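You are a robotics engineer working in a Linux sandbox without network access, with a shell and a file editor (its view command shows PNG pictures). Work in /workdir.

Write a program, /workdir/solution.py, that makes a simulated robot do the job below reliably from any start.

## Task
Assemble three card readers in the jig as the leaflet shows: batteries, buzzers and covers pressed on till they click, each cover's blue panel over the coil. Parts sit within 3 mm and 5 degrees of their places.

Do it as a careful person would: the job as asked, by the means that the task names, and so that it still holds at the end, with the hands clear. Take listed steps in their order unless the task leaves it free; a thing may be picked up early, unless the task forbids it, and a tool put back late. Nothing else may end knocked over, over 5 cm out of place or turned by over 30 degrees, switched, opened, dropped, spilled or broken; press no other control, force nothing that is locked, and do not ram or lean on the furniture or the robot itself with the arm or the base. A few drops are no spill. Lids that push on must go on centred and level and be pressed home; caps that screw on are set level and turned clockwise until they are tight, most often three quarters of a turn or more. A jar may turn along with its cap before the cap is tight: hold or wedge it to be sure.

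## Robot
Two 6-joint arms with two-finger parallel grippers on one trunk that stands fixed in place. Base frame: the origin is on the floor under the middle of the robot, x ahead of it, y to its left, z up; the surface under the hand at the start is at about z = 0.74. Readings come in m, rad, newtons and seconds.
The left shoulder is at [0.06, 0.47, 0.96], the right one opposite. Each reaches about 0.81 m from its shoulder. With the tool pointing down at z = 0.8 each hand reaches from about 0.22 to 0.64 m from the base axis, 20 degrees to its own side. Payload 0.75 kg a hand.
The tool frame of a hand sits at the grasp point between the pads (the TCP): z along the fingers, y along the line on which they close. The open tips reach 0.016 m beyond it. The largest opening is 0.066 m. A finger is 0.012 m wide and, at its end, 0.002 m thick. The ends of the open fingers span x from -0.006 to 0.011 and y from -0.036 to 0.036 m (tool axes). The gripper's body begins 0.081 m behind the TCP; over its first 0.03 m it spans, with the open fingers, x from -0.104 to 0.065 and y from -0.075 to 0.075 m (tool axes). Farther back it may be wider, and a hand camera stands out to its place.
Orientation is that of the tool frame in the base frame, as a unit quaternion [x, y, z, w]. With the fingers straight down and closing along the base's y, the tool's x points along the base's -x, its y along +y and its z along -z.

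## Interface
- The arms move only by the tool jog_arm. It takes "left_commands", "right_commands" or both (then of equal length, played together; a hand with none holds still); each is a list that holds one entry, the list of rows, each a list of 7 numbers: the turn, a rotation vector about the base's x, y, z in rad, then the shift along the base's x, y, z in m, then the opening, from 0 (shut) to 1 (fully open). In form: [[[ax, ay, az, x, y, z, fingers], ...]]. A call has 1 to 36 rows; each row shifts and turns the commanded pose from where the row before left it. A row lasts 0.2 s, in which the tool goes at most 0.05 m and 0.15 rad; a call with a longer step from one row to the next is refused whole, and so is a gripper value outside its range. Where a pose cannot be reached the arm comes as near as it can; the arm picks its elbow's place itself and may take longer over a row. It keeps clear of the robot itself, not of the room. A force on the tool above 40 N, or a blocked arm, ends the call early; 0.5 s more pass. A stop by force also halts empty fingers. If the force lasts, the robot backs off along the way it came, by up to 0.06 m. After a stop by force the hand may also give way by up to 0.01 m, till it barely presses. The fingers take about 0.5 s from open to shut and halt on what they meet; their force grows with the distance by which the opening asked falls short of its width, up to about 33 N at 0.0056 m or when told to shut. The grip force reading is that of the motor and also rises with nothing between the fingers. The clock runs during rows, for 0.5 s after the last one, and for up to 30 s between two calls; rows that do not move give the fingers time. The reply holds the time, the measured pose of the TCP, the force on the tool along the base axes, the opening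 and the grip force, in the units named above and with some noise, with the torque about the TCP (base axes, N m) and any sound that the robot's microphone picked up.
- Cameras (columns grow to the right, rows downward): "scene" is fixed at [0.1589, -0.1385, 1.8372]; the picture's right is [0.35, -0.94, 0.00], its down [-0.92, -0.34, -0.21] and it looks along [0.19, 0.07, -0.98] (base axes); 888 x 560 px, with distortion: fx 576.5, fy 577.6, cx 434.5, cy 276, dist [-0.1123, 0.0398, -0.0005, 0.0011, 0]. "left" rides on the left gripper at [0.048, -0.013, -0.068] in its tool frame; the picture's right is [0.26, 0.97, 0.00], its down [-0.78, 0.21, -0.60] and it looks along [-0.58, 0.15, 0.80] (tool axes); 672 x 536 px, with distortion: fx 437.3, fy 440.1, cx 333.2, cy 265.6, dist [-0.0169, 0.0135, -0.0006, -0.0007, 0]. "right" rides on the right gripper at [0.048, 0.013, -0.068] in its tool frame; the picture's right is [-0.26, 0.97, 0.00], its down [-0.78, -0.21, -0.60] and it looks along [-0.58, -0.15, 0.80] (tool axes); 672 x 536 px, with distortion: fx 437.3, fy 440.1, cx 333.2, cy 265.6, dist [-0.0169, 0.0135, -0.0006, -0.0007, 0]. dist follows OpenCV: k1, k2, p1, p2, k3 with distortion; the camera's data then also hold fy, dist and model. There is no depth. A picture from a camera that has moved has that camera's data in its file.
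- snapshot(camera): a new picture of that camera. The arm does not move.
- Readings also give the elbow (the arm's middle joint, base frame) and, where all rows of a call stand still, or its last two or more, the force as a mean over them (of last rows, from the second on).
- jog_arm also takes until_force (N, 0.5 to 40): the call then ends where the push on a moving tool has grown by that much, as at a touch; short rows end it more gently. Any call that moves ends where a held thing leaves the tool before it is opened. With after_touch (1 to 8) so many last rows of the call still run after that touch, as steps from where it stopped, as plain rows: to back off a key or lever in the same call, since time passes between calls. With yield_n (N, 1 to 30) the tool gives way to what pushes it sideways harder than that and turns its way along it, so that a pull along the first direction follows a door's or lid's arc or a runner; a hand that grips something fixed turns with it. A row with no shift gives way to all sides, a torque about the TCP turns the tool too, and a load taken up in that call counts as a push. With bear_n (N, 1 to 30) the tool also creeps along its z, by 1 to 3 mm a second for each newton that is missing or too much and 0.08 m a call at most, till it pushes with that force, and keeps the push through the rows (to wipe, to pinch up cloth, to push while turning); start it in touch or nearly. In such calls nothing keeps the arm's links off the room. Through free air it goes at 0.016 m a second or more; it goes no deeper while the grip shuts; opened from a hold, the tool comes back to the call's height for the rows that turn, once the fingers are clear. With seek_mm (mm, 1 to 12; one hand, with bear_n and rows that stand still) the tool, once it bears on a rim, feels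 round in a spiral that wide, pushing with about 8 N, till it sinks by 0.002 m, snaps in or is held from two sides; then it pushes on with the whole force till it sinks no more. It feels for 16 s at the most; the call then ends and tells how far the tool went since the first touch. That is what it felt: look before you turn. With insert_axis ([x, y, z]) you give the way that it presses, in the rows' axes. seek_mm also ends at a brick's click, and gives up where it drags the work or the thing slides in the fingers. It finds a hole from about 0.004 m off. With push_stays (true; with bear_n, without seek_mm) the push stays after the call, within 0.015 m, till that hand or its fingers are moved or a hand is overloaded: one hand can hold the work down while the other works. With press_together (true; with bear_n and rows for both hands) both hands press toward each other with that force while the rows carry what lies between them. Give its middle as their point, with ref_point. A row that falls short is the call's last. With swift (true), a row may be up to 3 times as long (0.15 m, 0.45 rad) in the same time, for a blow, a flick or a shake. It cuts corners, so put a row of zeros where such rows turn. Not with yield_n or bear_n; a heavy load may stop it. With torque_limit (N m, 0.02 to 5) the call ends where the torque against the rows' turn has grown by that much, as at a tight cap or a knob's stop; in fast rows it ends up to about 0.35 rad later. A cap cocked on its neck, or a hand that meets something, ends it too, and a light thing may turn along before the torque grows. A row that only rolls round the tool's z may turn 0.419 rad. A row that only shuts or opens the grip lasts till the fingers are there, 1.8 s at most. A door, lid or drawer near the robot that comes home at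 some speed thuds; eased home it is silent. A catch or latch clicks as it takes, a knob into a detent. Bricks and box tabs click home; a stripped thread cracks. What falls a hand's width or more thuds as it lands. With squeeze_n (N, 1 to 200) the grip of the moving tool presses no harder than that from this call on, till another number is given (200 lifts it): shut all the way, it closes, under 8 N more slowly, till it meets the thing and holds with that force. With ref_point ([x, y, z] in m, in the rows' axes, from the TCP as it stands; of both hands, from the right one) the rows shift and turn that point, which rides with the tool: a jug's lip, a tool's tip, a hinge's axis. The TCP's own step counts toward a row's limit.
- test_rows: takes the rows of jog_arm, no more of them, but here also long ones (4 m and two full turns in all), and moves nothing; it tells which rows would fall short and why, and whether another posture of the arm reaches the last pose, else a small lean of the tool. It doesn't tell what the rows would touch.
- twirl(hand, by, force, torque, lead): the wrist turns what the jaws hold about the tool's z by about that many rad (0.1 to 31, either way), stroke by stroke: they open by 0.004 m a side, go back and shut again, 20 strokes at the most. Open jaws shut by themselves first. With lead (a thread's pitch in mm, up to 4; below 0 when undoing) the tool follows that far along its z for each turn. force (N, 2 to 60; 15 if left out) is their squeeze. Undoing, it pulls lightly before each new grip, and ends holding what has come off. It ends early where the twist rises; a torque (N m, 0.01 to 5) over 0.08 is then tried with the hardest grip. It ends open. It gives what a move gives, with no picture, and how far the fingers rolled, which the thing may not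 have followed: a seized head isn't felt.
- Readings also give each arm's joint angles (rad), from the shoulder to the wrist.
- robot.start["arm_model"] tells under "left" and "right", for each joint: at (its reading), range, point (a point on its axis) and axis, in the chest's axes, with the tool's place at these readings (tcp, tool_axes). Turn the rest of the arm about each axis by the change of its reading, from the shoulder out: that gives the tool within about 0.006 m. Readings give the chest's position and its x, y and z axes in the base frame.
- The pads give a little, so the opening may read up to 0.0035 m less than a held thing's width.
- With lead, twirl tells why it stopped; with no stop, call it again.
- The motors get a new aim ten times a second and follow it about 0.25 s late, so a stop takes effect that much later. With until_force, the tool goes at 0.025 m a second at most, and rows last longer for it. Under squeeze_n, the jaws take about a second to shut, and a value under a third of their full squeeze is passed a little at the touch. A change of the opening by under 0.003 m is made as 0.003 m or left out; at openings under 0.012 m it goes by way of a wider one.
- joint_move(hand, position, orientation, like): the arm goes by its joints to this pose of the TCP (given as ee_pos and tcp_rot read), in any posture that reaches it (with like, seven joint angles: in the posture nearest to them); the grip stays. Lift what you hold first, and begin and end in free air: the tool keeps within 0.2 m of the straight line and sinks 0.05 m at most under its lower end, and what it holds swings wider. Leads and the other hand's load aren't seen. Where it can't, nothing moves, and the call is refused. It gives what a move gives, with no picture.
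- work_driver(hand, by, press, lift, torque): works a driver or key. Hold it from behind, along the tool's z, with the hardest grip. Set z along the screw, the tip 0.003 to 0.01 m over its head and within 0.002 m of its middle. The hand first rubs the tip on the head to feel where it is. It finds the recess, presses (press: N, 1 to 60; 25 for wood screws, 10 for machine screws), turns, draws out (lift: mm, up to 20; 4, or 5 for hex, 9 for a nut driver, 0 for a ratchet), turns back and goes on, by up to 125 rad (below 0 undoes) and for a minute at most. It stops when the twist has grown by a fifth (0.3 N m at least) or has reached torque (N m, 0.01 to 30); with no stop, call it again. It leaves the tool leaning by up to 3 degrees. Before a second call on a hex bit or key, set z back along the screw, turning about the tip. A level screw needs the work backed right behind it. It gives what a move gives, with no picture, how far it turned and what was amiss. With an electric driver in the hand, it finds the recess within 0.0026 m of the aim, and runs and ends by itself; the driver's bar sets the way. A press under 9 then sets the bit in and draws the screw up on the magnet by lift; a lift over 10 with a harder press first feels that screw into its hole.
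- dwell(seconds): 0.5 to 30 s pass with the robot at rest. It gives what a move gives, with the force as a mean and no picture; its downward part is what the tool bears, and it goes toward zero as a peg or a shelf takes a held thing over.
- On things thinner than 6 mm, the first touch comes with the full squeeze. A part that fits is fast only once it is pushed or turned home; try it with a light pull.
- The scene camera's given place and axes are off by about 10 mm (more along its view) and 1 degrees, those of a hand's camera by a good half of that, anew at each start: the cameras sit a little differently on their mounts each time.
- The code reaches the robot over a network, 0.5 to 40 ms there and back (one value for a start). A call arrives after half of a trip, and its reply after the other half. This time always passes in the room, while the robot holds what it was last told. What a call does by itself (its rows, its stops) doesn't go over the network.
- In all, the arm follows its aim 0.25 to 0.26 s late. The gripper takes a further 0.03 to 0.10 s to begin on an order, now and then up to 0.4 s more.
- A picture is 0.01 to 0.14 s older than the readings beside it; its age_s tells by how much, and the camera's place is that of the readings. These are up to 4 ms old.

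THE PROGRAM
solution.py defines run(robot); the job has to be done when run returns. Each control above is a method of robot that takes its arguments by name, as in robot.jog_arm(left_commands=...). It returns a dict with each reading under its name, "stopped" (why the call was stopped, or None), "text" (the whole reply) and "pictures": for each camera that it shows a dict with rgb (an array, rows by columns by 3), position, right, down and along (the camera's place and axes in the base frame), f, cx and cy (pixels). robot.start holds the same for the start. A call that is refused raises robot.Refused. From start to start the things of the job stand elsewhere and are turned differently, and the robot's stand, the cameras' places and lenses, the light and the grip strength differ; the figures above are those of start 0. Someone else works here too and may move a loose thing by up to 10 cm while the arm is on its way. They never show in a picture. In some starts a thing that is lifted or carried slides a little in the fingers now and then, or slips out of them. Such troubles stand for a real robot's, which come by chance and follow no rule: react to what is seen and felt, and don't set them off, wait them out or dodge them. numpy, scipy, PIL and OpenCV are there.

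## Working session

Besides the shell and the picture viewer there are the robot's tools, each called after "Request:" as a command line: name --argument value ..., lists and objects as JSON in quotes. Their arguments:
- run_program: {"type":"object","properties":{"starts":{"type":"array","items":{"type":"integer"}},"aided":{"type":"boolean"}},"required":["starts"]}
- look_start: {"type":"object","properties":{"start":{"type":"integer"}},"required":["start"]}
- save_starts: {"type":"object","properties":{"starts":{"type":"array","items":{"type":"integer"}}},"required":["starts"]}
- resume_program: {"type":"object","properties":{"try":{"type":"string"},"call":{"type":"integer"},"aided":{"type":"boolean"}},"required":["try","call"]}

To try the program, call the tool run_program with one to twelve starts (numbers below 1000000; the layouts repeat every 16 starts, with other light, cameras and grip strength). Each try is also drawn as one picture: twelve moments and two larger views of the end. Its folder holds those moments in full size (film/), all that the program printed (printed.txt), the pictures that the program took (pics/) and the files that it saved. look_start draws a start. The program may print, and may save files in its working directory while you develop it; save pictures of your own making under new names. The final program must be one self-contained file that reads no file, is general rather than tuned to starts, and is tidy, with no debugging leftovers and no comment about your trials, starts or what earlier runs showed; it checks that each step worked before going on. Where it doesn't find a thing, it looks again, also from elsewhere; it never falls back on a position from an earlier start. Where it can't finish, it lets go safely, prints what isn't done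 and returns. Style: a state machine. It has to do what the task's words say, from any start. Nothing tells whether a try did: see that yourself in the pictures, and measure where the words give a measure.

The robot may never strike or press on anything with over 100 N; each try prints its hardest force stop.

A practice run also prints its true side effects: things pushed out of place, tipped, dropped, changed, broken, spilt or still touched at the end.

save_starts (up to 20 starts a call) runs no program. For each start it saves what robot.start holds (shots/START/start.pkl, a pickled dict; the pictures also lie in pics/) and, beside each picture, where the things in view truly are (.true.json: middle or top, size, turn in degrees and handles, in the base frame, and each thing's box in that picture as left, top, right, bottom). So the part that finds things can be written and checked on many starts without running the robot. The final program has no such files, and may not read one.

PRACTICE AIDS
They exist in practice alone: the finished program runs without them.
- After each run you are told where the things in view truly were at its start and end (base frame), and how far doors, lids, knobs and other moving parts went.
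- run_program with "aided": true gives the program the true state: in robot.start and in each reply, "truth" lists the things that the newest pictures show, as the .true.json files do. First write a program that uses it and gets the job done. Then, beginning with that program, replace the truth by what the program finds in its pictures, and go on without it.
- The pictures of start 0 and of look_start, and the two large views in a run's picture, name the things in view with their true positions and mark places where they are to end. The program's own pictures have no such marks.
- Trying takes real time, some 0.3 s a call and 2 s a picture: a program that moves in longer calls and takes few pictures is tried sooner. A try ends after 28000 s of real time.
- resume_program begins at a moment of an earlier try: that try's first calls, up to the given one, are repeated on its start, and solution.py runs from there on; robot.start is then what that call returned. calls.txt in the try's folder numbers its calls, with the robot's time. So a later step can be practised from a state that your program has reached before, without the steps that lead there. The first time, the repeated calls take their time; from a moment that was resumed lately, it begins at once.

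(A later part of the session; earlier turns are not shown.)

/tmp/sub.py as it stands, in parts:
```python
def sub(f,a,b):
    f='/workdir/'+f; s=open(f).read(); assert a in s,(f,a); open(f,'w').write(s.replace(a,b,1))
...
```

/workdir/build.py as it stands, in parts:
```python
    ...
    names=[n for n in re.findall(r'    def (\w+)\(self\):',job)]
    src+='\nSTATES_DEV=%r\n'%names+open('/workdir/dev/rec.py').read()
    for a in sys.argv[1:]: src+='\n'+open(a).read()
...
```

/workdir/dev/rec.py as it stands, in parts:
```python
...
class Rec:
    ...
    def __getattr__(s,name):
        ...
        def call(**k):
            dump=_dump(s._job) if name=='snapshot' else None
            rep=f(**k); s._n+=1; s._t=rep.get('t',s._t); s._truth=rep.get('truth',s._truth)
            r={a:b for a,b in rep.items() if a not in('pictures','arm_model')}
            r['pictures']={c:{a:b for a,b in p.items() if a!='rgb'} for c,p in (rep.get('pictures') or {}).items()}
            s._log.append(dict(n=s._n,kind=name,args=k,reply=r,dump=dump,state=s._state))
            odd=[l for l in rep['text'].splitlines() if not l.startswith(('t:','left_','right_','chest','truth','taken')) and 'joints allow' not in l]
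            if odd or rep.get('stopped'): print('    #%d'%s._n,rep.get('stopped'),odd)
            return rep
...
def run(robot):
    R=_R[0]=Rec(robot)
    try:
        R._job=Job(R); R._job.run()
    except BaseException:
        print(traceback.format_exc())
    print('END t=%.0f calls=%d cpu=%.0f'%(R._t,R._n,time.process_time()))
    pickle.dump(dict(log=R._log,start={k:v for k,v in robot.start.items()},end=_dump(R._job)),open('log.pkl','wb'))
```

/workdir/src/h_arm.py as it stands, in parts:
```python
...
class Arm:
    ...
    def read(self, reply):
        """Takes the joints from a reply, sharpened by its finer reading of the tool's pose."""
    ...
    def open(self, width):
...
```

```bash
cd /workdir && cat dev/rp.py dev/q5.py dev/q6.py dev/p1.py dev/x2.py dev/sub.py; ls runs; ls runs/012_start4; nproc; free -g
```

```text
exec(open('/workdir/dev/tools.py').read())
import io
_G=globals()
def mmdeg(e): return np.asarray(e)*([1e3]*3+[1/DEG]*3)
_CELLS=np.dstack(np.meshgrid(*(np.arange(a,b,MAP_CELL) for a,b in zip(AREA_LOW,AREA_HIGH))))
class _U(pickle.Unpickler):
    def persistent_load(s,p):
        k,v=p
        return {'cls':lambda:_G[v],'shape':lambda:SHAPES[v],'robot':lambda:None,'planner':lambda:None,'cells':lambda:_CELLS,'unseen':lambda:np.ones(_CELLS.shape[:2])}[k]()
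class Run:
    def __init__(s,name):
        s.dir=glob.glob(f'/workdir/runs/{name}')[0]; d=pickle.load(open(s.dir+'/log.pkl','rb')); s.log=d['log']; s.start=d['start']; s.end=d['end']
        s.by={e['n']:e for e in s.log}; s.snaps=[e['n'] for e in s.log if e['kind']=='snapshot']
        s.files=sorted([f for f in glob.glob(s.dir+'/pics/*.png') if int(os.path.basename(f).split('_')[0])>0],key=lambda f:int(os.path.basename(f).split('_')[0]))[-len(s.snaps):]
    def job(s,n):
        j=_U(io.BytesIO(s.by[n]['dump'] if n else s.end)).load(); return j
    def pic(s,n):
        e=s.by[n]; h=e['args']['camera']; p=dict(e['reply']['pictures'][h]); p['rgb']=cv2.imread(s.files[s.snaps.index(n)])[:,:,::-1].copy(); return h,p
    def sight(s,n):
        j=s.job(n); h,p=s.pic(n); w=j.world; arm=w.arms[h=='right']; S=Sight(w,arm,p); S.job=j; return S
def overlay(S,things=None,f=1,poses=None,crop=None,flip=False):
    items=[]
    for k,th in enumerate(things or S.world.things):
        if S.shows(th):
            P=S.in_camera(th.pose) if poses is None else poses[k]
            o=Outline(S.view,[(th.shape,P)]+S.scene(th),0); px=S.view.pixels(carry(P,o.points))
            if len(px)==0: continue
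            fo,no,w=o.match(S.view,P,3); ok=(np.abs(((fo-px)*no).sum(1))<1.2)&(w>0.1)
            items+=[(px[ok],(0,255,0)),(px[~ok],(0,0,255))]
    return draw(S.view,items,f,crop,flip)
def truth_at(R,n):
    for k in range(n,0,-1):
        t=R.by[k]['reply'].get('truth')
        if t: return t
    return R.start.get('truth',[])
def errs(j,T):
    out=[]
    for th in j.world.things:
        tt=[t for t in T if KIND.get(t['name'])==th.kind]
        if not tt or isinstance(th.parent,Arm): continue
        d=[norm(np.array(t['centre'][:2])-th.pose[:2,3]) for t in tt]; t=tt[np.argmin(d)]
        if min(d)>0.03: continue
        sd=np.sqrt(np.diag(th.belief.doubt(th.links(frame(th.pose[:3,3])))))
        out.append('%s %+.0f,%+.0f,%+.1f (%.1f,%.1f)'%(th.kind[:4],*(th.pose[:2,3]-t['centre'][:2])*1e3,(th.pose[2,3]-t['foot_top_z'][0])*1e3,sd[0]*1e3,sd[1]*1e3))
    return out
def readq(r,h):
    K=KS[h]; joints=np.array(r[f'{h}_joint angles'])[JOINT_SLOTS]*JOINT_SIGNS[h]; told=toolpose(r,h); w=np.repeat([6.0,0.5],3)
    J=K.jacobian(joints)*w[:,None]; e=pose_error(K.tool(joints),told)*w
    return joints+np.linalg.solve(J.T@J+np.eye(6),J.T@e)
def motions(R):
    cmd={}; last={}; out=[]
    for e in R.log:
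        a=e['args']
        if e['kind']=='joint_move':
            h=a['hand']; cmd[h]=frame(a['position'],Rotation.from_quat(a['orientation']).as_matrix()); last[h]=(KS[h].solve(cmd[h]),readq(e['reply'],h))
        elif e['kind']=='jog_arm':
            h='left' if 'left_commands' in a else 'right'; rows=np.array(a[h+'_commands'][0]); path=[]
            if h not in cmd: continue
            for r in rows: cmd[h]=frame(cmd[h][:3,3]+r[3:6],spin(r[:3])@cmd[h][:3,:3]); path.append(KS[h].solve(cmd[h]))
            q=readq(e['reply'],h); out.append(dict(n=e['n'],h=h,state=e['state'],rows=len(rows),path=np.array(path),aim=path[-1],q=q,aim0=last[h][0],q0=last[h][1],t=e['reply']['t'],grip=rows[-1,6])); last[h]=(path[-1],q)
    return out
exec(open('/workdir/dev/rp.py').read())
for run in ('012_start0','012_start8','012_start4','012_start7'):
    R=Run(run); k=0
    for e in R.log:
        t=e['reply']['text']
        if 'out of reach' in t or e['reply']['stopped']:
            k+=1
            if k>3: continue
            h='left' if 'left_commands' in e['args'] else 'right'; T=toolpose(e['reply'],h); P=carry(T,BODY_POINTS)
            print(run,e['n'],e['state'],h,T[:3,3],'z',T[:3,2],'x',T[:3,0],'q',readq(e['reply'],h),'\n   lowest',P[P[:,2].argmin()],'minx',P[P[:,0].argmin()],e['reply']['stopped'],[l for l in t.splitlines() if 'reach' in l])
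print(R.start['arm_model']['left'])
exec(open('/workdir/dev/rp.py').read())
np.set_printoptions(precision=0,suppress=True,linewidth=200,formatter={'float':lambda x:'%4.0f'%x})
R=Run(sys.argv[1]); M=motions(R)
for a,b in zip(sys.argv[2::2],sys.argv[3::2]):
  first=True
  for m in M:
    if int(a)<=m['n']<=int(b):
        K=KS[m['h']]
        if first: print('q',m['q']*1e3); first=False
        da=K.tool(m['aim'])[:3,3]-K.tool(m['aim0'])[:3,3]; dp=K.tool(m['q'])[:3,3]-K.tool(m['q0'])[:3,3]
        print(m['n'],m['rows'],'t %5.1f %5.1f %5.1f'%tuple(da*1e3),'dp %5.1f %5.1f %5.1f'%tuple(dp*1e3),'da',(m['aim']-m['aim0'])*1e3,'dq',(m['q']-m['q0'])*1e3,'d',(m['q']-m['aim'])*1e3)
# offline planner test on the true layouts
exec(open('/workdir/dev/tools.py').read())
class FR:
    def __init__(s,i): s.start=loadstart(i)
def layout(i):
    T={}
    for c in ('scene','left','right'):
        for t in truth(i,c):
            if t['name'] in KIND: T[tuple(t['centre'])]=t
    return list(T.values())
def setup(i):
    j=Job(FR(i)); w=j.world; T=layout(i)
    B=np.array([t['centre'] for t in T if t['name']=='reader board'])
    jx,jy=B[:,0].mean()+0.148,B[:,1].mean()-0.242
    w.jig=Thing(w.belief,'jig',frame([jx,jy,0.74],rot_z(-np.pi/2)),STEADY); w.things.append(w.jig)
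    for t in T: w.things.append(Thing(w.belief,KIND[t['name']],frame([*t['centre'][:2],t['foot_top_z'][0]],rot_z(t['yaw']*DEG)),STEADY))
    t=[t for t in truth(i,'scene') if t['name']=='leaflet'][0]; w.things.append(Thing(w.belief,'leaflet',frame([*t['centre'][:2],0.74],rot_z(t['yaw']*DEG)),spread_of(3,1)))
    x,y=w.cells[...,0],w.cells[...,1]
    w.bare=(x>jx-0.235)&(x<jx+0.2)&(np.abs(y-jy)<0.6)&~((np.abs(x-B[:,0].mean())<0.04)&(np.abs(y-B[:,1].mean())<0.14))
    j.look_round=lambda:None
    return j
if __name__=='__main__':
  for i in [int(a) for a in sys.argv[1:]]:
    j=setup(i); w=j.world; t0=time.time(); out=[]
    for n in range(40):
        try: st=j.choose()
        except Trouble as e:
            out.append('FAIL '+str(e)); s=next(s for s in j.seats if not s.done); p=w.loose(s.kind)[0]; out.append(str(p.pose[:2,3])); s.part,s.done=p,True; p.put(s.pose,STEADY,s.base); continue
        if st==j.finish: break
        m=j.move
        if m.seat: assert j.planner.seat_tool(m.arm,m.seat,m.grasp.held,m.grasp.width,[m.part]) is not None
        pitch=np.degrees(np.arcsin(-m.grasp.held[2,0]))
        if m.seat: m.seat.part,m.seat.done=m.part,True; m.part.put(m.seat.pose,STEADY,m.seat.base); pt=j.planner.press_tool(m.arm,m.part)[0]; out.append('%s%d%s:%.0f/%.1f/%s'%(m.part.kind[:2],m.seat.nest,m.arm.name[0].upper(),pitch,m.cost,'NOPRESS' if pt is None else '%.0f'%np.degrees(np.arccos(-pt[2,2]))))
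        else: m.part.put(m.spot,STEADY); out.append('[%s %s %.0f %.2f,%.2f]'%(m.part.kind[:2],m.arm.name[0].upper(),pitch,*m.spot[:2,3]))
    print(i,'jig',w.jig.pose[:2,3],'%.0fs'%(time.time()-t0),' '.join(out))
GRID=np.stack(np.meshgrid(*[np.arange(-14,15)*0.0005]*3),-1).reshape(-1,3); GRID=GRID[norm(GRID)>0.00105]
def nudge(arm,error,point,st,par):
    gain,ridge,play=par; play=np.array(play)*1e-3
    d=arm.joints-arm.aim; moved=arm.joints-st['q']
    low=np.where(moved>0.001,d,np.where(moved<-0.001,d-play,np.clip(st.get('low',d-play/2),d-play,d)))
    st['low'],st['q']=low,arm.joints
    da=GRID@np.linalg.inv(arm.kinematics.jacobian(arm.aim))[:,:3].T
    dq=np.clip(0,da+low-d,da+low+play-d)
    miss=(error*[gain,gain,1,.5,.5,.5]-dq@arm.jacobian(point).T)*[1,1,0.5,0.02,0.02,0.05]
    t=GRID[np.argmin((miss**2).sum(1)+ridge**2*(GRID**2).sum(1))]
    arm.aim=arm.kinematics.solve(shifted(arm.kinematics.tool(arm.aim),t)); arm.jog([np.r_[0,0,0,t]])
VAR={'e':(1,0.08,[4,24,14,4,3,3]),'f':(0.7,0.15,[3,20,12,4,2,3]),'g':(0.0,0.15,[3,20,12,4,2,3])}
def run(robot):
    R=_R[0]=Rec(robot); W=World(R); arm=W.arms[0]; out=[]
    arm.sync(); W.arms[1].sync(); W.arms[1].follow([W.arms[1].solve(frame([0.28,-0.47,0.97],hand_down()))])
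    rng=np.random.default_rng(int(abs(robot.start['left_ee_pos'][0])*1e5)); pt=np.array([0.003,0,0.02])
    try:
      for name,pose in (('A',frame([0.47,0.15,0.83],hand_down(0,5*DEG))),('B',frame([0.50,0.0,0.83],hand_down(-20*DEG,20*DEG))),('C',frame([0.35,0.3,0.83],hand_down(60*DEG,-10*DEG)))):
        for v in 'efgefg':
            par=VAR[v]
            goal=shifted(pose,rng.normal(size=3)*[.01,.01,.002]); arm.follow([arm.solve(shifted(goal,0.035*UP+rng.normal(size=3)*.003))],rest=1)
            st={'q':arm.joints}
            arm.line(shifted(goal,0.011*UP)); tr=[]; level=0.006; 
            for k in range(22):
                here=arm.pose@frame(pt); e=pose_error(here,goal@frame(pt)); tr.append(e.copy()); lat=norm(e[:2])
                if level>0 and lat<0.0005 and -e[2]<level+0.001: level=0; tr.append(np.full(6,np.nan))
                if level==0 and e[2]>-0.0005: break
                e[2]=np.clip(e[2]+level,-0.002,0)
                nudge(arm,e,here[:3,3],st,par if level==0 or v!='g' else VAR['f'])
            out.append((name,v,np.array(tr)))
    except BaseException: print(traceback.format_exc())
    pickle.dump(out,open('out.pkl','wb'))
def sub(f,a,b):
    f='/workdir/'+f; s=open(f).read(); assert a in s,(f,a); open(f,'w').write(s.replace(a,b,1))
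def between(f,a,b,new):
    """replace from the start of a up to the start of b"""
    f='/workdir/'+f; s=open(f).read(); i=s.index(a); j=s.index(b,i+1) if b else len(s); open(f,'w').write(s[:i]+new+s[j:])
002_start0
003_start0
004_start0
005_start1
005_start14
005_start6
006_start3
006_start7
007_start1
007_start8
008_start6
009_start22
009_start38
009_start54
009_start6
010_start6
011_start22
011_start6
012_start0
012_start4
012_start7
012_start8
calls.txt
film
film.png
log.pkl
pics
printed.txt
solution.py
2
               total        used        free      shared  buff/cache   available
Mem:               3           0           3           0           0           3
Swap:              0           0           0
```

```bash
cd /workdir && python3 - <<'E'
exec(open('dev/sub.py').read())
sub('dev/rec.py',"_G=globals()\n","_G=globals()\n_LOG=io.StringIO()\ndef print(*a,**k): builtins.print(*a,file=_LOG)\n")
sub('dev/rec.py',"and 'joints allow' not in l]","and 'joints allow' not in l and not l.startswith('stops so far')]")
sub('dev/rec.py',"    pickle.dump(dict(log","    text=_LOG.getvalue(); open('log.txt','w').write(text)\n    builtins.print('\\n'.join([l[:110] for l in text.splitlines() if l[0] not in ' ['][-8:]))\n    pickle.dump(dict(log")
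E
./pl 012_start7 | cut -c1-150 | head -330
```

```text
[#0 0s] SURVEY 
 look #0 l: 
 new chas(513,78) chas q0.79 s0
 new chas(486,206) chas q0.74 s1
 new chas(601,269) chas q0.71 s1
 new boar(366,25) boar q0.89 s1
 new boar(361,103) boar q0.91 s1
 new boar(354,182) boar q0.80 s1
 new buzz(398,-127) buzz q0.84 s0
 unseen #0 buzz(398,-127)
 forget buzz(398,-127)
 look #0 r: 
 unseen #0 leaf(682,-161)
 new jig(517,-153) jig q0.82 s1
 new cove(432,-355) cove q0.97 s1
 new cove(487,-572) cove q1.00 s1
 new batt(633,-417) batt q1.00 s1
 new buzz(483,-457) buzz q0.96 s0
 look #5 r: jig q0.83 s3, cove q1.00 s0, boar q0.78 s7, boar q0.81 s1
 new batt(327,-66) batt q1.00 s0
 new batt(335,-134) batt q0.96 s1
 new buzz(383,-132) buzz q0.96 s0
 new buzz(324,-289) buzz q0.95 s0
 look #7 r: cove q1.00 s1, cove q0.99 s0, batt q1.00 s1, buzz q0.96 s1, buzz q0.88 s1
 new cove(372,-566) cove q1.00 s0
 look #9 r: jig q0.83 s0, chas q0.80 s1, boar q0.82 s0, batt q0.94 s0, batt q1.00 s0, buzz q1.00 s0
 look #11 r: cove q1.00 s0, cove q0.99 s0
[#11 28s] APPROACH left chas(492,193) pitch -40 -> spot [310.0 -200.0] cost 8.4
 unseen #14 chas(492,193)
 forget chas(492,193)
 look #14 l: 
 new chas(491,252) chas q0.67 s1
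[#14 36s] APPROACH left chas(512,60) pitch -10 -> spot [460.0 90.0] cost 7.2
 look #17 l: chas q0.70 s1
[#17 48s] GRIP 
 lower 3 h0.1 [-0.4 0.6 -0.1 -0.5 -0.5 -0.2]
 lower 0 h-0.1 [-0.0 0.6 0.1 -0.6 -0.5 -0.1]
 lower 6 h-1.7 [1.0 -0.9 1.7 -0.6 -0.6 0.0]
 open 0.0 -> 52.6
 line [0.3 0.9 -0.0 0.2 0.1 0.0]
 held #31 q0.60 n1769 s0 [-0.1 0.0 0.2 -0.8 0.6 0.1]
 look #31 l: chas q0.60 s0
[#31 60s] BRING 
[#33 71s] SET_DOWN 
 held #34 q0.69 n1586 s2 [0.1 -0.9 -4.5 0.3 -0.4 -0.1]
 look #34 l: chas q0.69 s2, boar q0.66 s6
 lower 5 h-0.0 [-1.4 1.2 0.0 -0.5 -0.1 -0.1]
 lower 5 h2.5 [-1.2 1.4 -2.5 -0.4 -0.1 -0.2]
 line [-0.2 -0.5 1.0 -0.1 0.0 -0.1]
 look #47 l: chas q0.72 s0, boar q0.66 s1
[#47 82s] PREVIEW 
 look #50 r: jig q0.77 s2
[#50 94s] APPROACH right chas(461,89) pitch -35 -> nest 0 cost 1.1
 look #53 r: chas q0.68 s0, boar q0.85 s1, boar q0.74 s3
[#53 104s] GRIP 
 lower 4 h5.0 [-2.2 -2.2 -5.8 0.6 -0.5 -0.0]
 lower 3 h0.0 [0.7 -0.3 -0.0 1.0 -0.7 -0.2]
 lower 7 h-0.6 [-0.0 -0.5 0.6 0.7 -0.6 -0.3]
 open 0.0 -> 52.6
 line [0.6 2.4 6.7 0.4 -0.2 0.2]
 held #72 q0.61 n1463 s0 [0.0 -0.1 0.1 0.7 -0.4 -0.3]
 look #72 r: chas q0.61 s0, boar q0.83 s1
[#72 120s] BRING 
[#74 131s] INSERT 
 look #75 r: jig q0.85 s1
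 lower 5 h-2.1 [-0.4 -0.5 2.1 0.1 -0.4 0.1]
 look #82 r: jig q0.68 s0
 lower 2 h-0.9 [-0.1 0.3 0.9 -0.1 -0.1 0.2]
 lower 6 h2.1 [-0.2 -0.8 -2.1 0.0 -0.0 -0.1]
 line [0.9 1.4 5.6 0.3 -0.1 -0.2]
[#92 144s] INSPECT 
 look #93 r: jig q0.74 s1, chas q0.66 s0
 offset [-0.6 -0.1 0.4 -0.1 0.2 -0.0]
[#93 144s] APPROACH left chas(489,255) pitch 45 -> spot [310.0 -200.0] cost 10.3
 look #96 l: chas q0.84 s1, chas q0.74 s1
[#96 157s] GRIP 
 lower 4 h-0.2 [0.5 -0.0 0.2 -0.2 0.1 0.3]
 lower 0 h-0.3 [0.5 -0.1 0.3 -0.2 0.1 0.2]
 lower 5 h-0.7 [0.1 -0.1 0.7 -0.3 0.1 0.4]
 open 0.0 -> 52.6
 line [1.8 -1.4 3.7 -0.4 -0.5 -0.2]
 held #110 q0.68 n2490 s0 [0.1 0.1 0.5 0.1 -0.2 0.3]
 look #110 l: chas q0.68 s0, chas q0.72 s0
[#110 169s] BRING 
[#111 178s] SET_DOWN 
 unseen #112 batt(336,-135)
 look #112 l: 
 lower 11 h2.0 [0.7 -1.7 3.0 -1.3 -0.2 -0.1]
 lower 4 h3.2 [0.1 -0.1 -2.8 -0.3 -0.3 -0.1]
 line [0.4 -2.6 5.4 -1.0 -0.3 -0.1]
 look #130 l: chas q0.75 s0, batt q0.65 s5, buzz q0.95 s0
[#130 193s] PREVIEW 
 look #133 r: jig q0.94 s2, chas q0.73 s0
[#133 206s] APPROACH right chas(311,-200) pitch 0 -> nest 1 cost 0.0
 look #135 r: chas q0.83 s1, batt q0.96 s0, buzz q0.93 s0
[#135 209s] GRIP 
 lower 6 h0.4 [0.5 0.3 -0.4 -0.6 0.8 -0.3]
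 lower 0 h0.2 [0.7 0.7 -0.2 -0.6 0.8 -0.3]
 lower 5 h0.3 [-1.0 -1.4 -0.3 -0.7 0.8 -0.2]
 open 0.0 -> 52.6
 line [0.2 1.5 3.7 0.4 -0.1 0.3]
 held #151 q0.75 n1665 s1 [0.1 -0.3 0.3 0.0 -0.8 -0.1]
 unseen #151 batt(336,-135)
 look #151 r: chas q0.75 s1
[#151 222s] BRING 
[#152 226s] INSERT 
 look #153 r: jig q0.99 s1, chas q0.77 s0
 lower 5 h0.3 [0.4 0.2 -0.3 0.2 -0.7 0.0]
 look #160 r: jig q0.85 s0, chas q0.77 s0
 lower 4 h0.6 [-0.2 -0.2 -0.6 0.3 -0.8 0.1]
 lower 9 h1.5 [-0.7 -0.7 -1.4 -0.0 -0.4 0.0]
 line [1.6 1.3 5.8 0.1 -0.1 0.1]
[#175 244s] INSPECT 
 look #176 r: jig q0.94 s1, chas q0.72 s0, chas q0.76 s0
 offset [-0.6 0.4 -0.2 -0.2 -0.1 -0.0]
[#176 244s] APPROACH left chas(613,250) pitch -40 -> spot [310.0 -200.0] cost 8.6
 look #179 l: chas q0.68 s1
[#179 256s] GRIP 
 lower 4 h-0.4 [-0.3 -0.6 0.4 0.2 -0.2 0.1]
 lower 0 h-0.4 [-0.5 -0.6 0.4 0.2 -0.2 0.1]
 lower 5 h-1.1 [0.4 0.7 1.1 0.1 -0.3 0.1]
 open 0.0 -> 52.6
 line [3.0 -0.2 5.9 -0.1 -0.5 0.1]
 held #193 q0.64 n1820 s0 [0.0 -0.4 0.5 -0.2 -0.2 0.1]
 look #193 l: chas q0.64 s0
[#193 268s] BRING 
[#193 268s] PUT_ASIDE 
[#195 280s] SET_DOWN 
 look #196 l: 
 lower 6 h0.0 [-0.5 0.3 -0.0 -0.2 -0.6 0.0]
 lower 6 h2.0 [-2.2 2.5 -2.0 -0.0 -0.1 0.0]
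 line [1.3 -0.7 3.8 0.1 -0.2 -0.0]
 look #211 l: chas q0.72 s0
[#211 292s] APPROACH left chas(552,148) pitch 45 -> spot [310.0 -200.0] cost 12.3
 look #213 l: chas q0.65 s0
[#213 300s] GRIP 
 lower 6 h0.6 [-0.1 1.3 -0.6 0.3 -0.3 0.0]
 lower 1 h-0.4 [0.1 1.1 0.4 0.3 -0.4 0.1]
 lower 3 h22.1 [1.5 -0.4 -17.5 -0.1 -0.7 0.2]
grip: the fingers do not get down beside the chassis
[#225 310s] RECOVER 
 open 69.5 -> 65.5
 look #229 l: 
[#229 313s] APPROACH left chas(552,148) pitch 45 -> spot [310.0 -200.0] cost 14.3
 look #231 l: chas q0.65 s0
[#231 316s] GRIP 
 lower 3 h0.4 [0.3 0.8 -0.4 -0.3 -0.8 0.3]
 lower 0 h0.4 [0.2 0.7 -0.4 -0.3 -0.8 0.2]
 lower 5 h0.0 [-0.2 -1.0 -0.0 -0.2 -0.7 -0.2]
 open 0.0 -> 52.6
 line [2.2 -1.2 5.4 -0.3 -0.7 -0.1]
 held #244 q0.52 n1974 s0 [-0.1 0.1 0.1 -0.5 0.5 -0.1]
 look #244 l: chas q0.52 s0
[#244 328s] BRING 
[#245 333s] SET_DOWN 
 held #246 q0.57 n2140 s7 [0.0 -0.9 -7.8 0.9 -0.5 -0.0]
 look #246 l: chas q0.57 s7
 lower 4 h-0.6 [1.0 -0.2 0.6 -1.3 -0.2 0.3]
 lower 6 h2.2 [-0.5 0.9 -2.2 -0.7 -0.2 0.1]
 line [0.6 -2.5 9.0 -0.9 -0.4 -0.2]
 look #259 l: chas q0.70 s0, batt q0.68 s2, buzz q0.95 s0
[#259 345s] PREVIEW 
 look #262 r: jig q0.86 s1, chas q0.73 s0
[#262 358s] APPROACH right chas(310,-201) pitch 0 -> nest 2 cost 4.0
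 look #265 r: chas q0.73 s1, buzz q0.96 s0
[#265 368s] GRIP 
 lower 6 h-1.9 [-0.0 -0.7 1.9 -1.0 0.0 -0.3]
 line [2.3 0.2 3.1 -0.0 -0.5 -0.2]
 lower 3 h0.2 [0.1 0.5 -0.2 -0.8 0.6 -0.5]
 lower 5 h-0.3 [-0.0 0.1 0.3 -0.9 0.7 -0.4]
 open 0.0 -> 52.6
 line [1.5 1.2 3.0 0.3 -0.4 -0.4]
 held #285 q0.66 n1687 s1 [-0.0 0.1 -0.2 -0.6 0.8 -0.4]
 look #285 r: chas q0.66 s1
[#285 384s] BRING 
[#287 394s] INSERT 
 look #288 r: jig q0.86 s1, chas q0.76 s0
 lower 5 h-1.2 [-0.1 0.2 1.2 0.3 -0.2 -0.5]
 look #295 r: jig q0.83 s1, chas q0.75 s0
 lower 1 h0.5 [0.1 0.3 -0.5 0.3 -0.3 -0.4]
 lower 8 h1.5 [-0.7 -0.2 -1.6 0.1 0.1 -0.3]
 line [1.2 0.8 2.3 -0.0 0.1 -0.4]
[#306 409s] INSPECT 
 look #307 r: jig q0.84 s0, chas q0.71 s0, chas q0.76 s0
 offset [-0.3 0.4 -0.0 -0.3 -0.2 0.2]
[#307 409s] APPROACH right boar(363,20) pitch -5 -> nest 1 cost 0.0
 look #309 r: boar q0.84 s1, boar q0.72 s1, batt q0.83 s0
[#309 413s] GRIP 
 lower 7 h1.2 [-0.6 -0.5 -1.1 0.0 -0.0 -0.3]
 lower 1 h0.2 [-0.4 0.3 -0.2 0.1 0.0 -0.3]
 lower 3 h-2.2 [0.9 2.2 2.2 0.2 -0.2 -0.4]
 open 0.0 -> 40.9
 line [0.5 1.0 3.9 0.0 0.0 -0.1]
 held #325 q0.62 n619 s5 [0.1 1.2 0.6 -0.2 -2.3 -0.3]
 look #325 r: boar q0.62 s5, boar q0.72 s0, batt q0.85 s0
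[#325 426s] BRING 
[#326 428s] INSERT 
 look #327 r: jig q0.77 s0, chas q0.56 s1, chas q0.85 s1, chas q0.66 s2
 lower 3 h19.0 [3.0 1.7 -18.9 0.0 -0.4 -0.3]
 look #332 r: jig q0.82 s0, chas q0.53 s0, chas q0.81 s0, chas q0.73 s2
 lower 10 h0.2 [-0.5 -0.3 -0.2 -0.4 0.2 -0.4]
 lower 6 h3.0 [-0.4 -0.1 -2.6 -0.7 0.6 -0.5]
 line [2.1 1.6 4.9 0.3 -0.4 -0.2]
[#350 448s] INSPECT 
 look #351 r: chas q0.59 s1, boar q0.87 s0, jig q0.81 s0, chas q0.82 s0, chas q0.72 s2
 offset [-0.2 -0.4 0.0 -0.5 -0.1 0.5]
[#351 448s] APPROACH left boar(363,98) pitch 0 -> spot [290.0 10.0] cost 6.1
 look #354 l: boar q0.82 s1, boar q0.81 s3
[#354 460s] GRIP 
 lower 5 h-0.5 [-0.4 0.5 0.5 -0.1 -0.1 0.1]
 lower 0 h-0.4 [-0.5 0.8 0.4 -0.1 -0.1 0.1]
 lower 4 h-1.4 [1.7 -2.1 1.4 0.0 0.0 0.1]
 open 0.0 -> 40.9
 line [0.3 -0.6 2.1 -0.1 -0.0 0.1]
 held #368 q0.61 n580 s13 [-0.1 -0.0 1.0 -0.5 4.0 0.0]
 look #368 l: boar q0.61 s13, boar q0.76 s0
[#368 472s] BRING 
[#369 476s] SET_DOWN 
 look #370 l: batt q0.87 s1
 lower 5 h0.5 [0.5 -1.6 -0.5 -0.3 -0.1 0.4]
 lower 4 h6.0 [-0.9 1.5 -7.3 -0.1 -0.1 0.4]
 line [0.2 -1.0 2.0 -0.3 -0.1 -0.1]
 look #382 l: boar q0.82 s1, batt q0.93 s1
[#382 485s] APPROACH right boar(291,8) pitch -5 -> nest 2 cost 0.0
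 look #385 r: boar q0.81 s1
[#385 494s] GRIP 
 lower 4 h0.6 [0.6 0.6 -0.6 0.6 0.1 -0.9]
 lower 0 h0.3 [0.5 0.8 -0.3 0.7 0.2 -0.9]
 lower 4 h-0.2 [0.3 0.5 0.2 0.6 0.2 -0.9]
 open 0.0 -> 40.9
 line [0.1 -0.5 1.7 -0.0 0.0 -0.3]
 held #398 q0.62 n560 s1 [0.0 0.6 0.3 -0.8 -0.5 -0.6]
 look #398 r: boar q0.62 s1
[#398 505s] BRING 
[#399 510s] INSERT 
 look #400 r: jig q0.77 s0, chas q0.55 s2, chas q0.71 s1, boar q0.91 s1
 lower 7 h-0.5 [-0.4 -0.4 0.5 -0.7 0.8 -0.4]
 look #409 r: jig q0.77 s0, chas q0.61 s1, chas q0.61 s0, boar q0.85 s1
 line [1.8 0.7 2.5 0.2 -0.0 -0.2]
 lower 3 h-0.3 [-0.1 -0.3 0.3 0.3 -0.2 -0.2]
 lower 7 h2.0 [-1.0 -0.8 -2.0 0.3 -0.3 -0.1]
 line [2.1 1.1 3.5 -0.1 -0.1 -0.2]
[#422 529s] INSPECT 
 look #423 r: chas q0.60 s1, boar q0.83 s0, jig q0.76 s0, chas q0.65 s0, boar q0.94 s1
 offset [-0.6 0.1 0.2 -0.3 -0.2 0.1]
[#423 529s] APPROACH left boar(360,178) pitch 0 -> spot [290.0 90.0] cost 6.5
 look #426 l: boar q0.68 s2
[#426 543s] GRIP 
 lower 5 h0.1 [-0.1 0.3 -0.1 0.0 0.1 0.1]
 lower 0 h-0.0 [-0.3 0.3 0.0 -0.1 0.2 0.1]
 lower 4 h-0.8 [1.2 -1.6 0.8 -0.0 0.4 0.1]
 open 0.0 -> 40.9
 line [0.9 -1.0 2.3 -0.2 -0.1 0.1]
 held #440 q0.63 n580 s1 [-0.1 -0.4 -0.4 -0.9 -0.3 0.2]
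 look #440 l: boar q0.63 s1
[#440 554s] BRING 
[#441 558s] SET_DOWN 
 look #442 l: 
 lower 8 h-0.8 [0.6 -1.5 0.8 -0.1 0.1 0.4]
 lower 6 h1.9 [-0.8 1.0 -1.9 0.4 0.4 0.4]
 line [-0.4 -1.2 3.0 -0.2 -0.2 0.2]
 look #459 l: boar q0.70 s1
[#459 572s] APPROACH right boar(291,89) pitch -20 -> nest 0 cost 0.4
 look #462 r: boar q0.97 s1
[#462 581s] GRIP 
 lower 3 h0.1 [1.0 0.9 -0.1 0.1 -0.3 -0.2]
 lower 0 h0.1 [1.0 0.5 -0.1 0.0 -0.4 -0.1]
 lower 3 h0.5 [-0.7 0.7 -0.5 -0.1 -0.4 -0.2]
 open 0.0 -> 40.6
 line [0.2 0.8 4.3 0.3 0.1 -0.1]
 held #473 q0.83 n400 s0 [0.0 -0.1 0.1 -0.1 -0.5 -0.0]
 look #473 r: boar q0.83 s0
[#473 590s] BRING 
[#475 600s] INSERT 
 look #476 r: jig q0.73 s1, chas q0.65 s1, boar q0.59 s0
 lower 10 h-1.1 [0.1 0.2 1.1 -0.1 -0.1 -0.3]
 look #488 r: jig q0.70 s0, chas q0.69 s5, boar q0.66 s1
 lower 2 h-1.9 [0.3 0.3 1.9 -0.2 -0.2 -0.5]
 lower 7 h2.1 [-1.3 -0.7 -2.0 -0.2 0.1 -0.2]
 line [0.7 1.1 2.9 -0.0 0.2 -0.3]
[#499 620s] INSPECT 
 look #500 r: chas q0.62 s1, boar q0.93 s1, jig q0.71 s0, boar q0.62 s0
 offset [-0.4 0.7 0.7 0.2 -0.7 0.0]
[#500 620s] APPROACH right batt(328,-67) pitch 0 -> nest 1 cost 0.0
 look #502 r: batt q1.00 s0, buzz q0.81 s0
[#502 626s] GRIP 
 lower 8 h-1.6 [0.7 0.4 1.6 -0.7 0.6 -0.6]
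 lower 0 h-1.6 [0.6 0.3 1.6 -0.8 0.6 -0.6]
 lower 4 h-0.4 [0.2 -0.5 0.4 -0.7 0.6 -0.7]
 open 0.0 -> 30.8
 line [0.6 1.2 2.8 0.0 -0.0 -0.3]
 held #519 q0.93 n146 s1 [0.3 0.1 -0.1 0.5 0.8 -0.4]
 look #519 r: batt q0.93 s1, buzz q0.92 s0
[#519 638s] BRING 
[#520 641s] INSERT 
 look #521 r: jig q0.85 s1, chas q0.69 s0, chas q0.77 s0, boar q0.73 s2, boar q0.85 s0
 lower 8 h1.6 [-0.1 -0.3 -1.5 0.1 -0.4 -0.4]
 look #531 r: jig q0.79 s1, chas q0.69 s0, chas q0.77 s0, boar q0.66 s1, boar q0.87 s0
 lower 3 h-0.7 [0.4 -0.2 0.7 0.5 -0.8 -0.4]
 lower 6 h3.0 [-0.0 -0.6 -3.1 0.4 -0.7 -0.2]
 line [1.9 1.8 4.3 0.2 -0.2 -0.3]
[#542 659s] INSPECT 
 look #543 r: chas q0.66 s0, batt q0.89 s1, jig q0.85 s0, chas q0.78 s0, boar q0.73 s1, boar q0.85 s0
 offset [-0.2 0.1 1.7 0.2 1.1 -0.5]
[#543 659s] PRESS 
 open 0.0 -> 0.0
 lower 4 h-0.9 [0.8 -0.2 0.9 0.4 -0.0 -1.0]
 lower 6 h4.8 [-1.2 -1.5 -5.2 0.2 0.2 -1.0]
 lean 7 [-1.5 1.5 1.4] [7.9 6.4 14.3]
 #556 None ['heard: snap']
 lean 12 [-1.3 0.5 0.5] [-1.7 -2.0 16.0]
 line [2.0 2.1 4.5 0.1 -0.2 -0.4]
[#557 673s] APPROACH right batt(336,-135) pitch 0 -> nest 2 cost 0.0
 look #559 r: batt q0.83 s1, buzz q0.85 s0
[#559 676s] GRIP 
 lower 7 h-0.5 [0.4 0.3 0.5 -0.7 0.6 -0.7]
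 lower 0 h-0.8 [0.5 0.4 0.8 -0.8 0.6 -0.6]
 lower 3 h-0.2 [0.1 -0.0 0.2 -0.4 0.2 -0.6]
 open 0.0 -> 30.8
 line [-0.2 0.0 1.9 -0.3 0.2 -0.4]
 held #574 q0.74 n145 s0 [0.4 0.1 -0.2 0.5 0.1 -0.4]
 look #574 r: batt q0.74 s0, buzz q0.90 s0
[#574 688s] BRING 
[#575 691s] INSERT 
 look #576 r: jig q0.83 s0, chas q0.65 s0, chas q0.74 s3, boar q0.72 s1, boar q0.85 s0, batt q0.94 s1
 lower 5 h-0.1 [0.2 -0.1 0.1 0.1 -0.3 -0.4]
 look #583 r: jig q0.83 s0, chas q0.67 s0, chas q0.76 s1, boar q0.65 s0, boar q0.78 s0, batt q0.96 s1
 lower 4 h-1.5 [0.3 -0.1 1.5 -0.2 0.0 -0.5]
 lower 5 h2.4 [-0.5 -0.4 -2.4 -0.3 0.1 -0.4]
 line [2.1 2.0 3.5 0.2 -0.1 -0.2]
```

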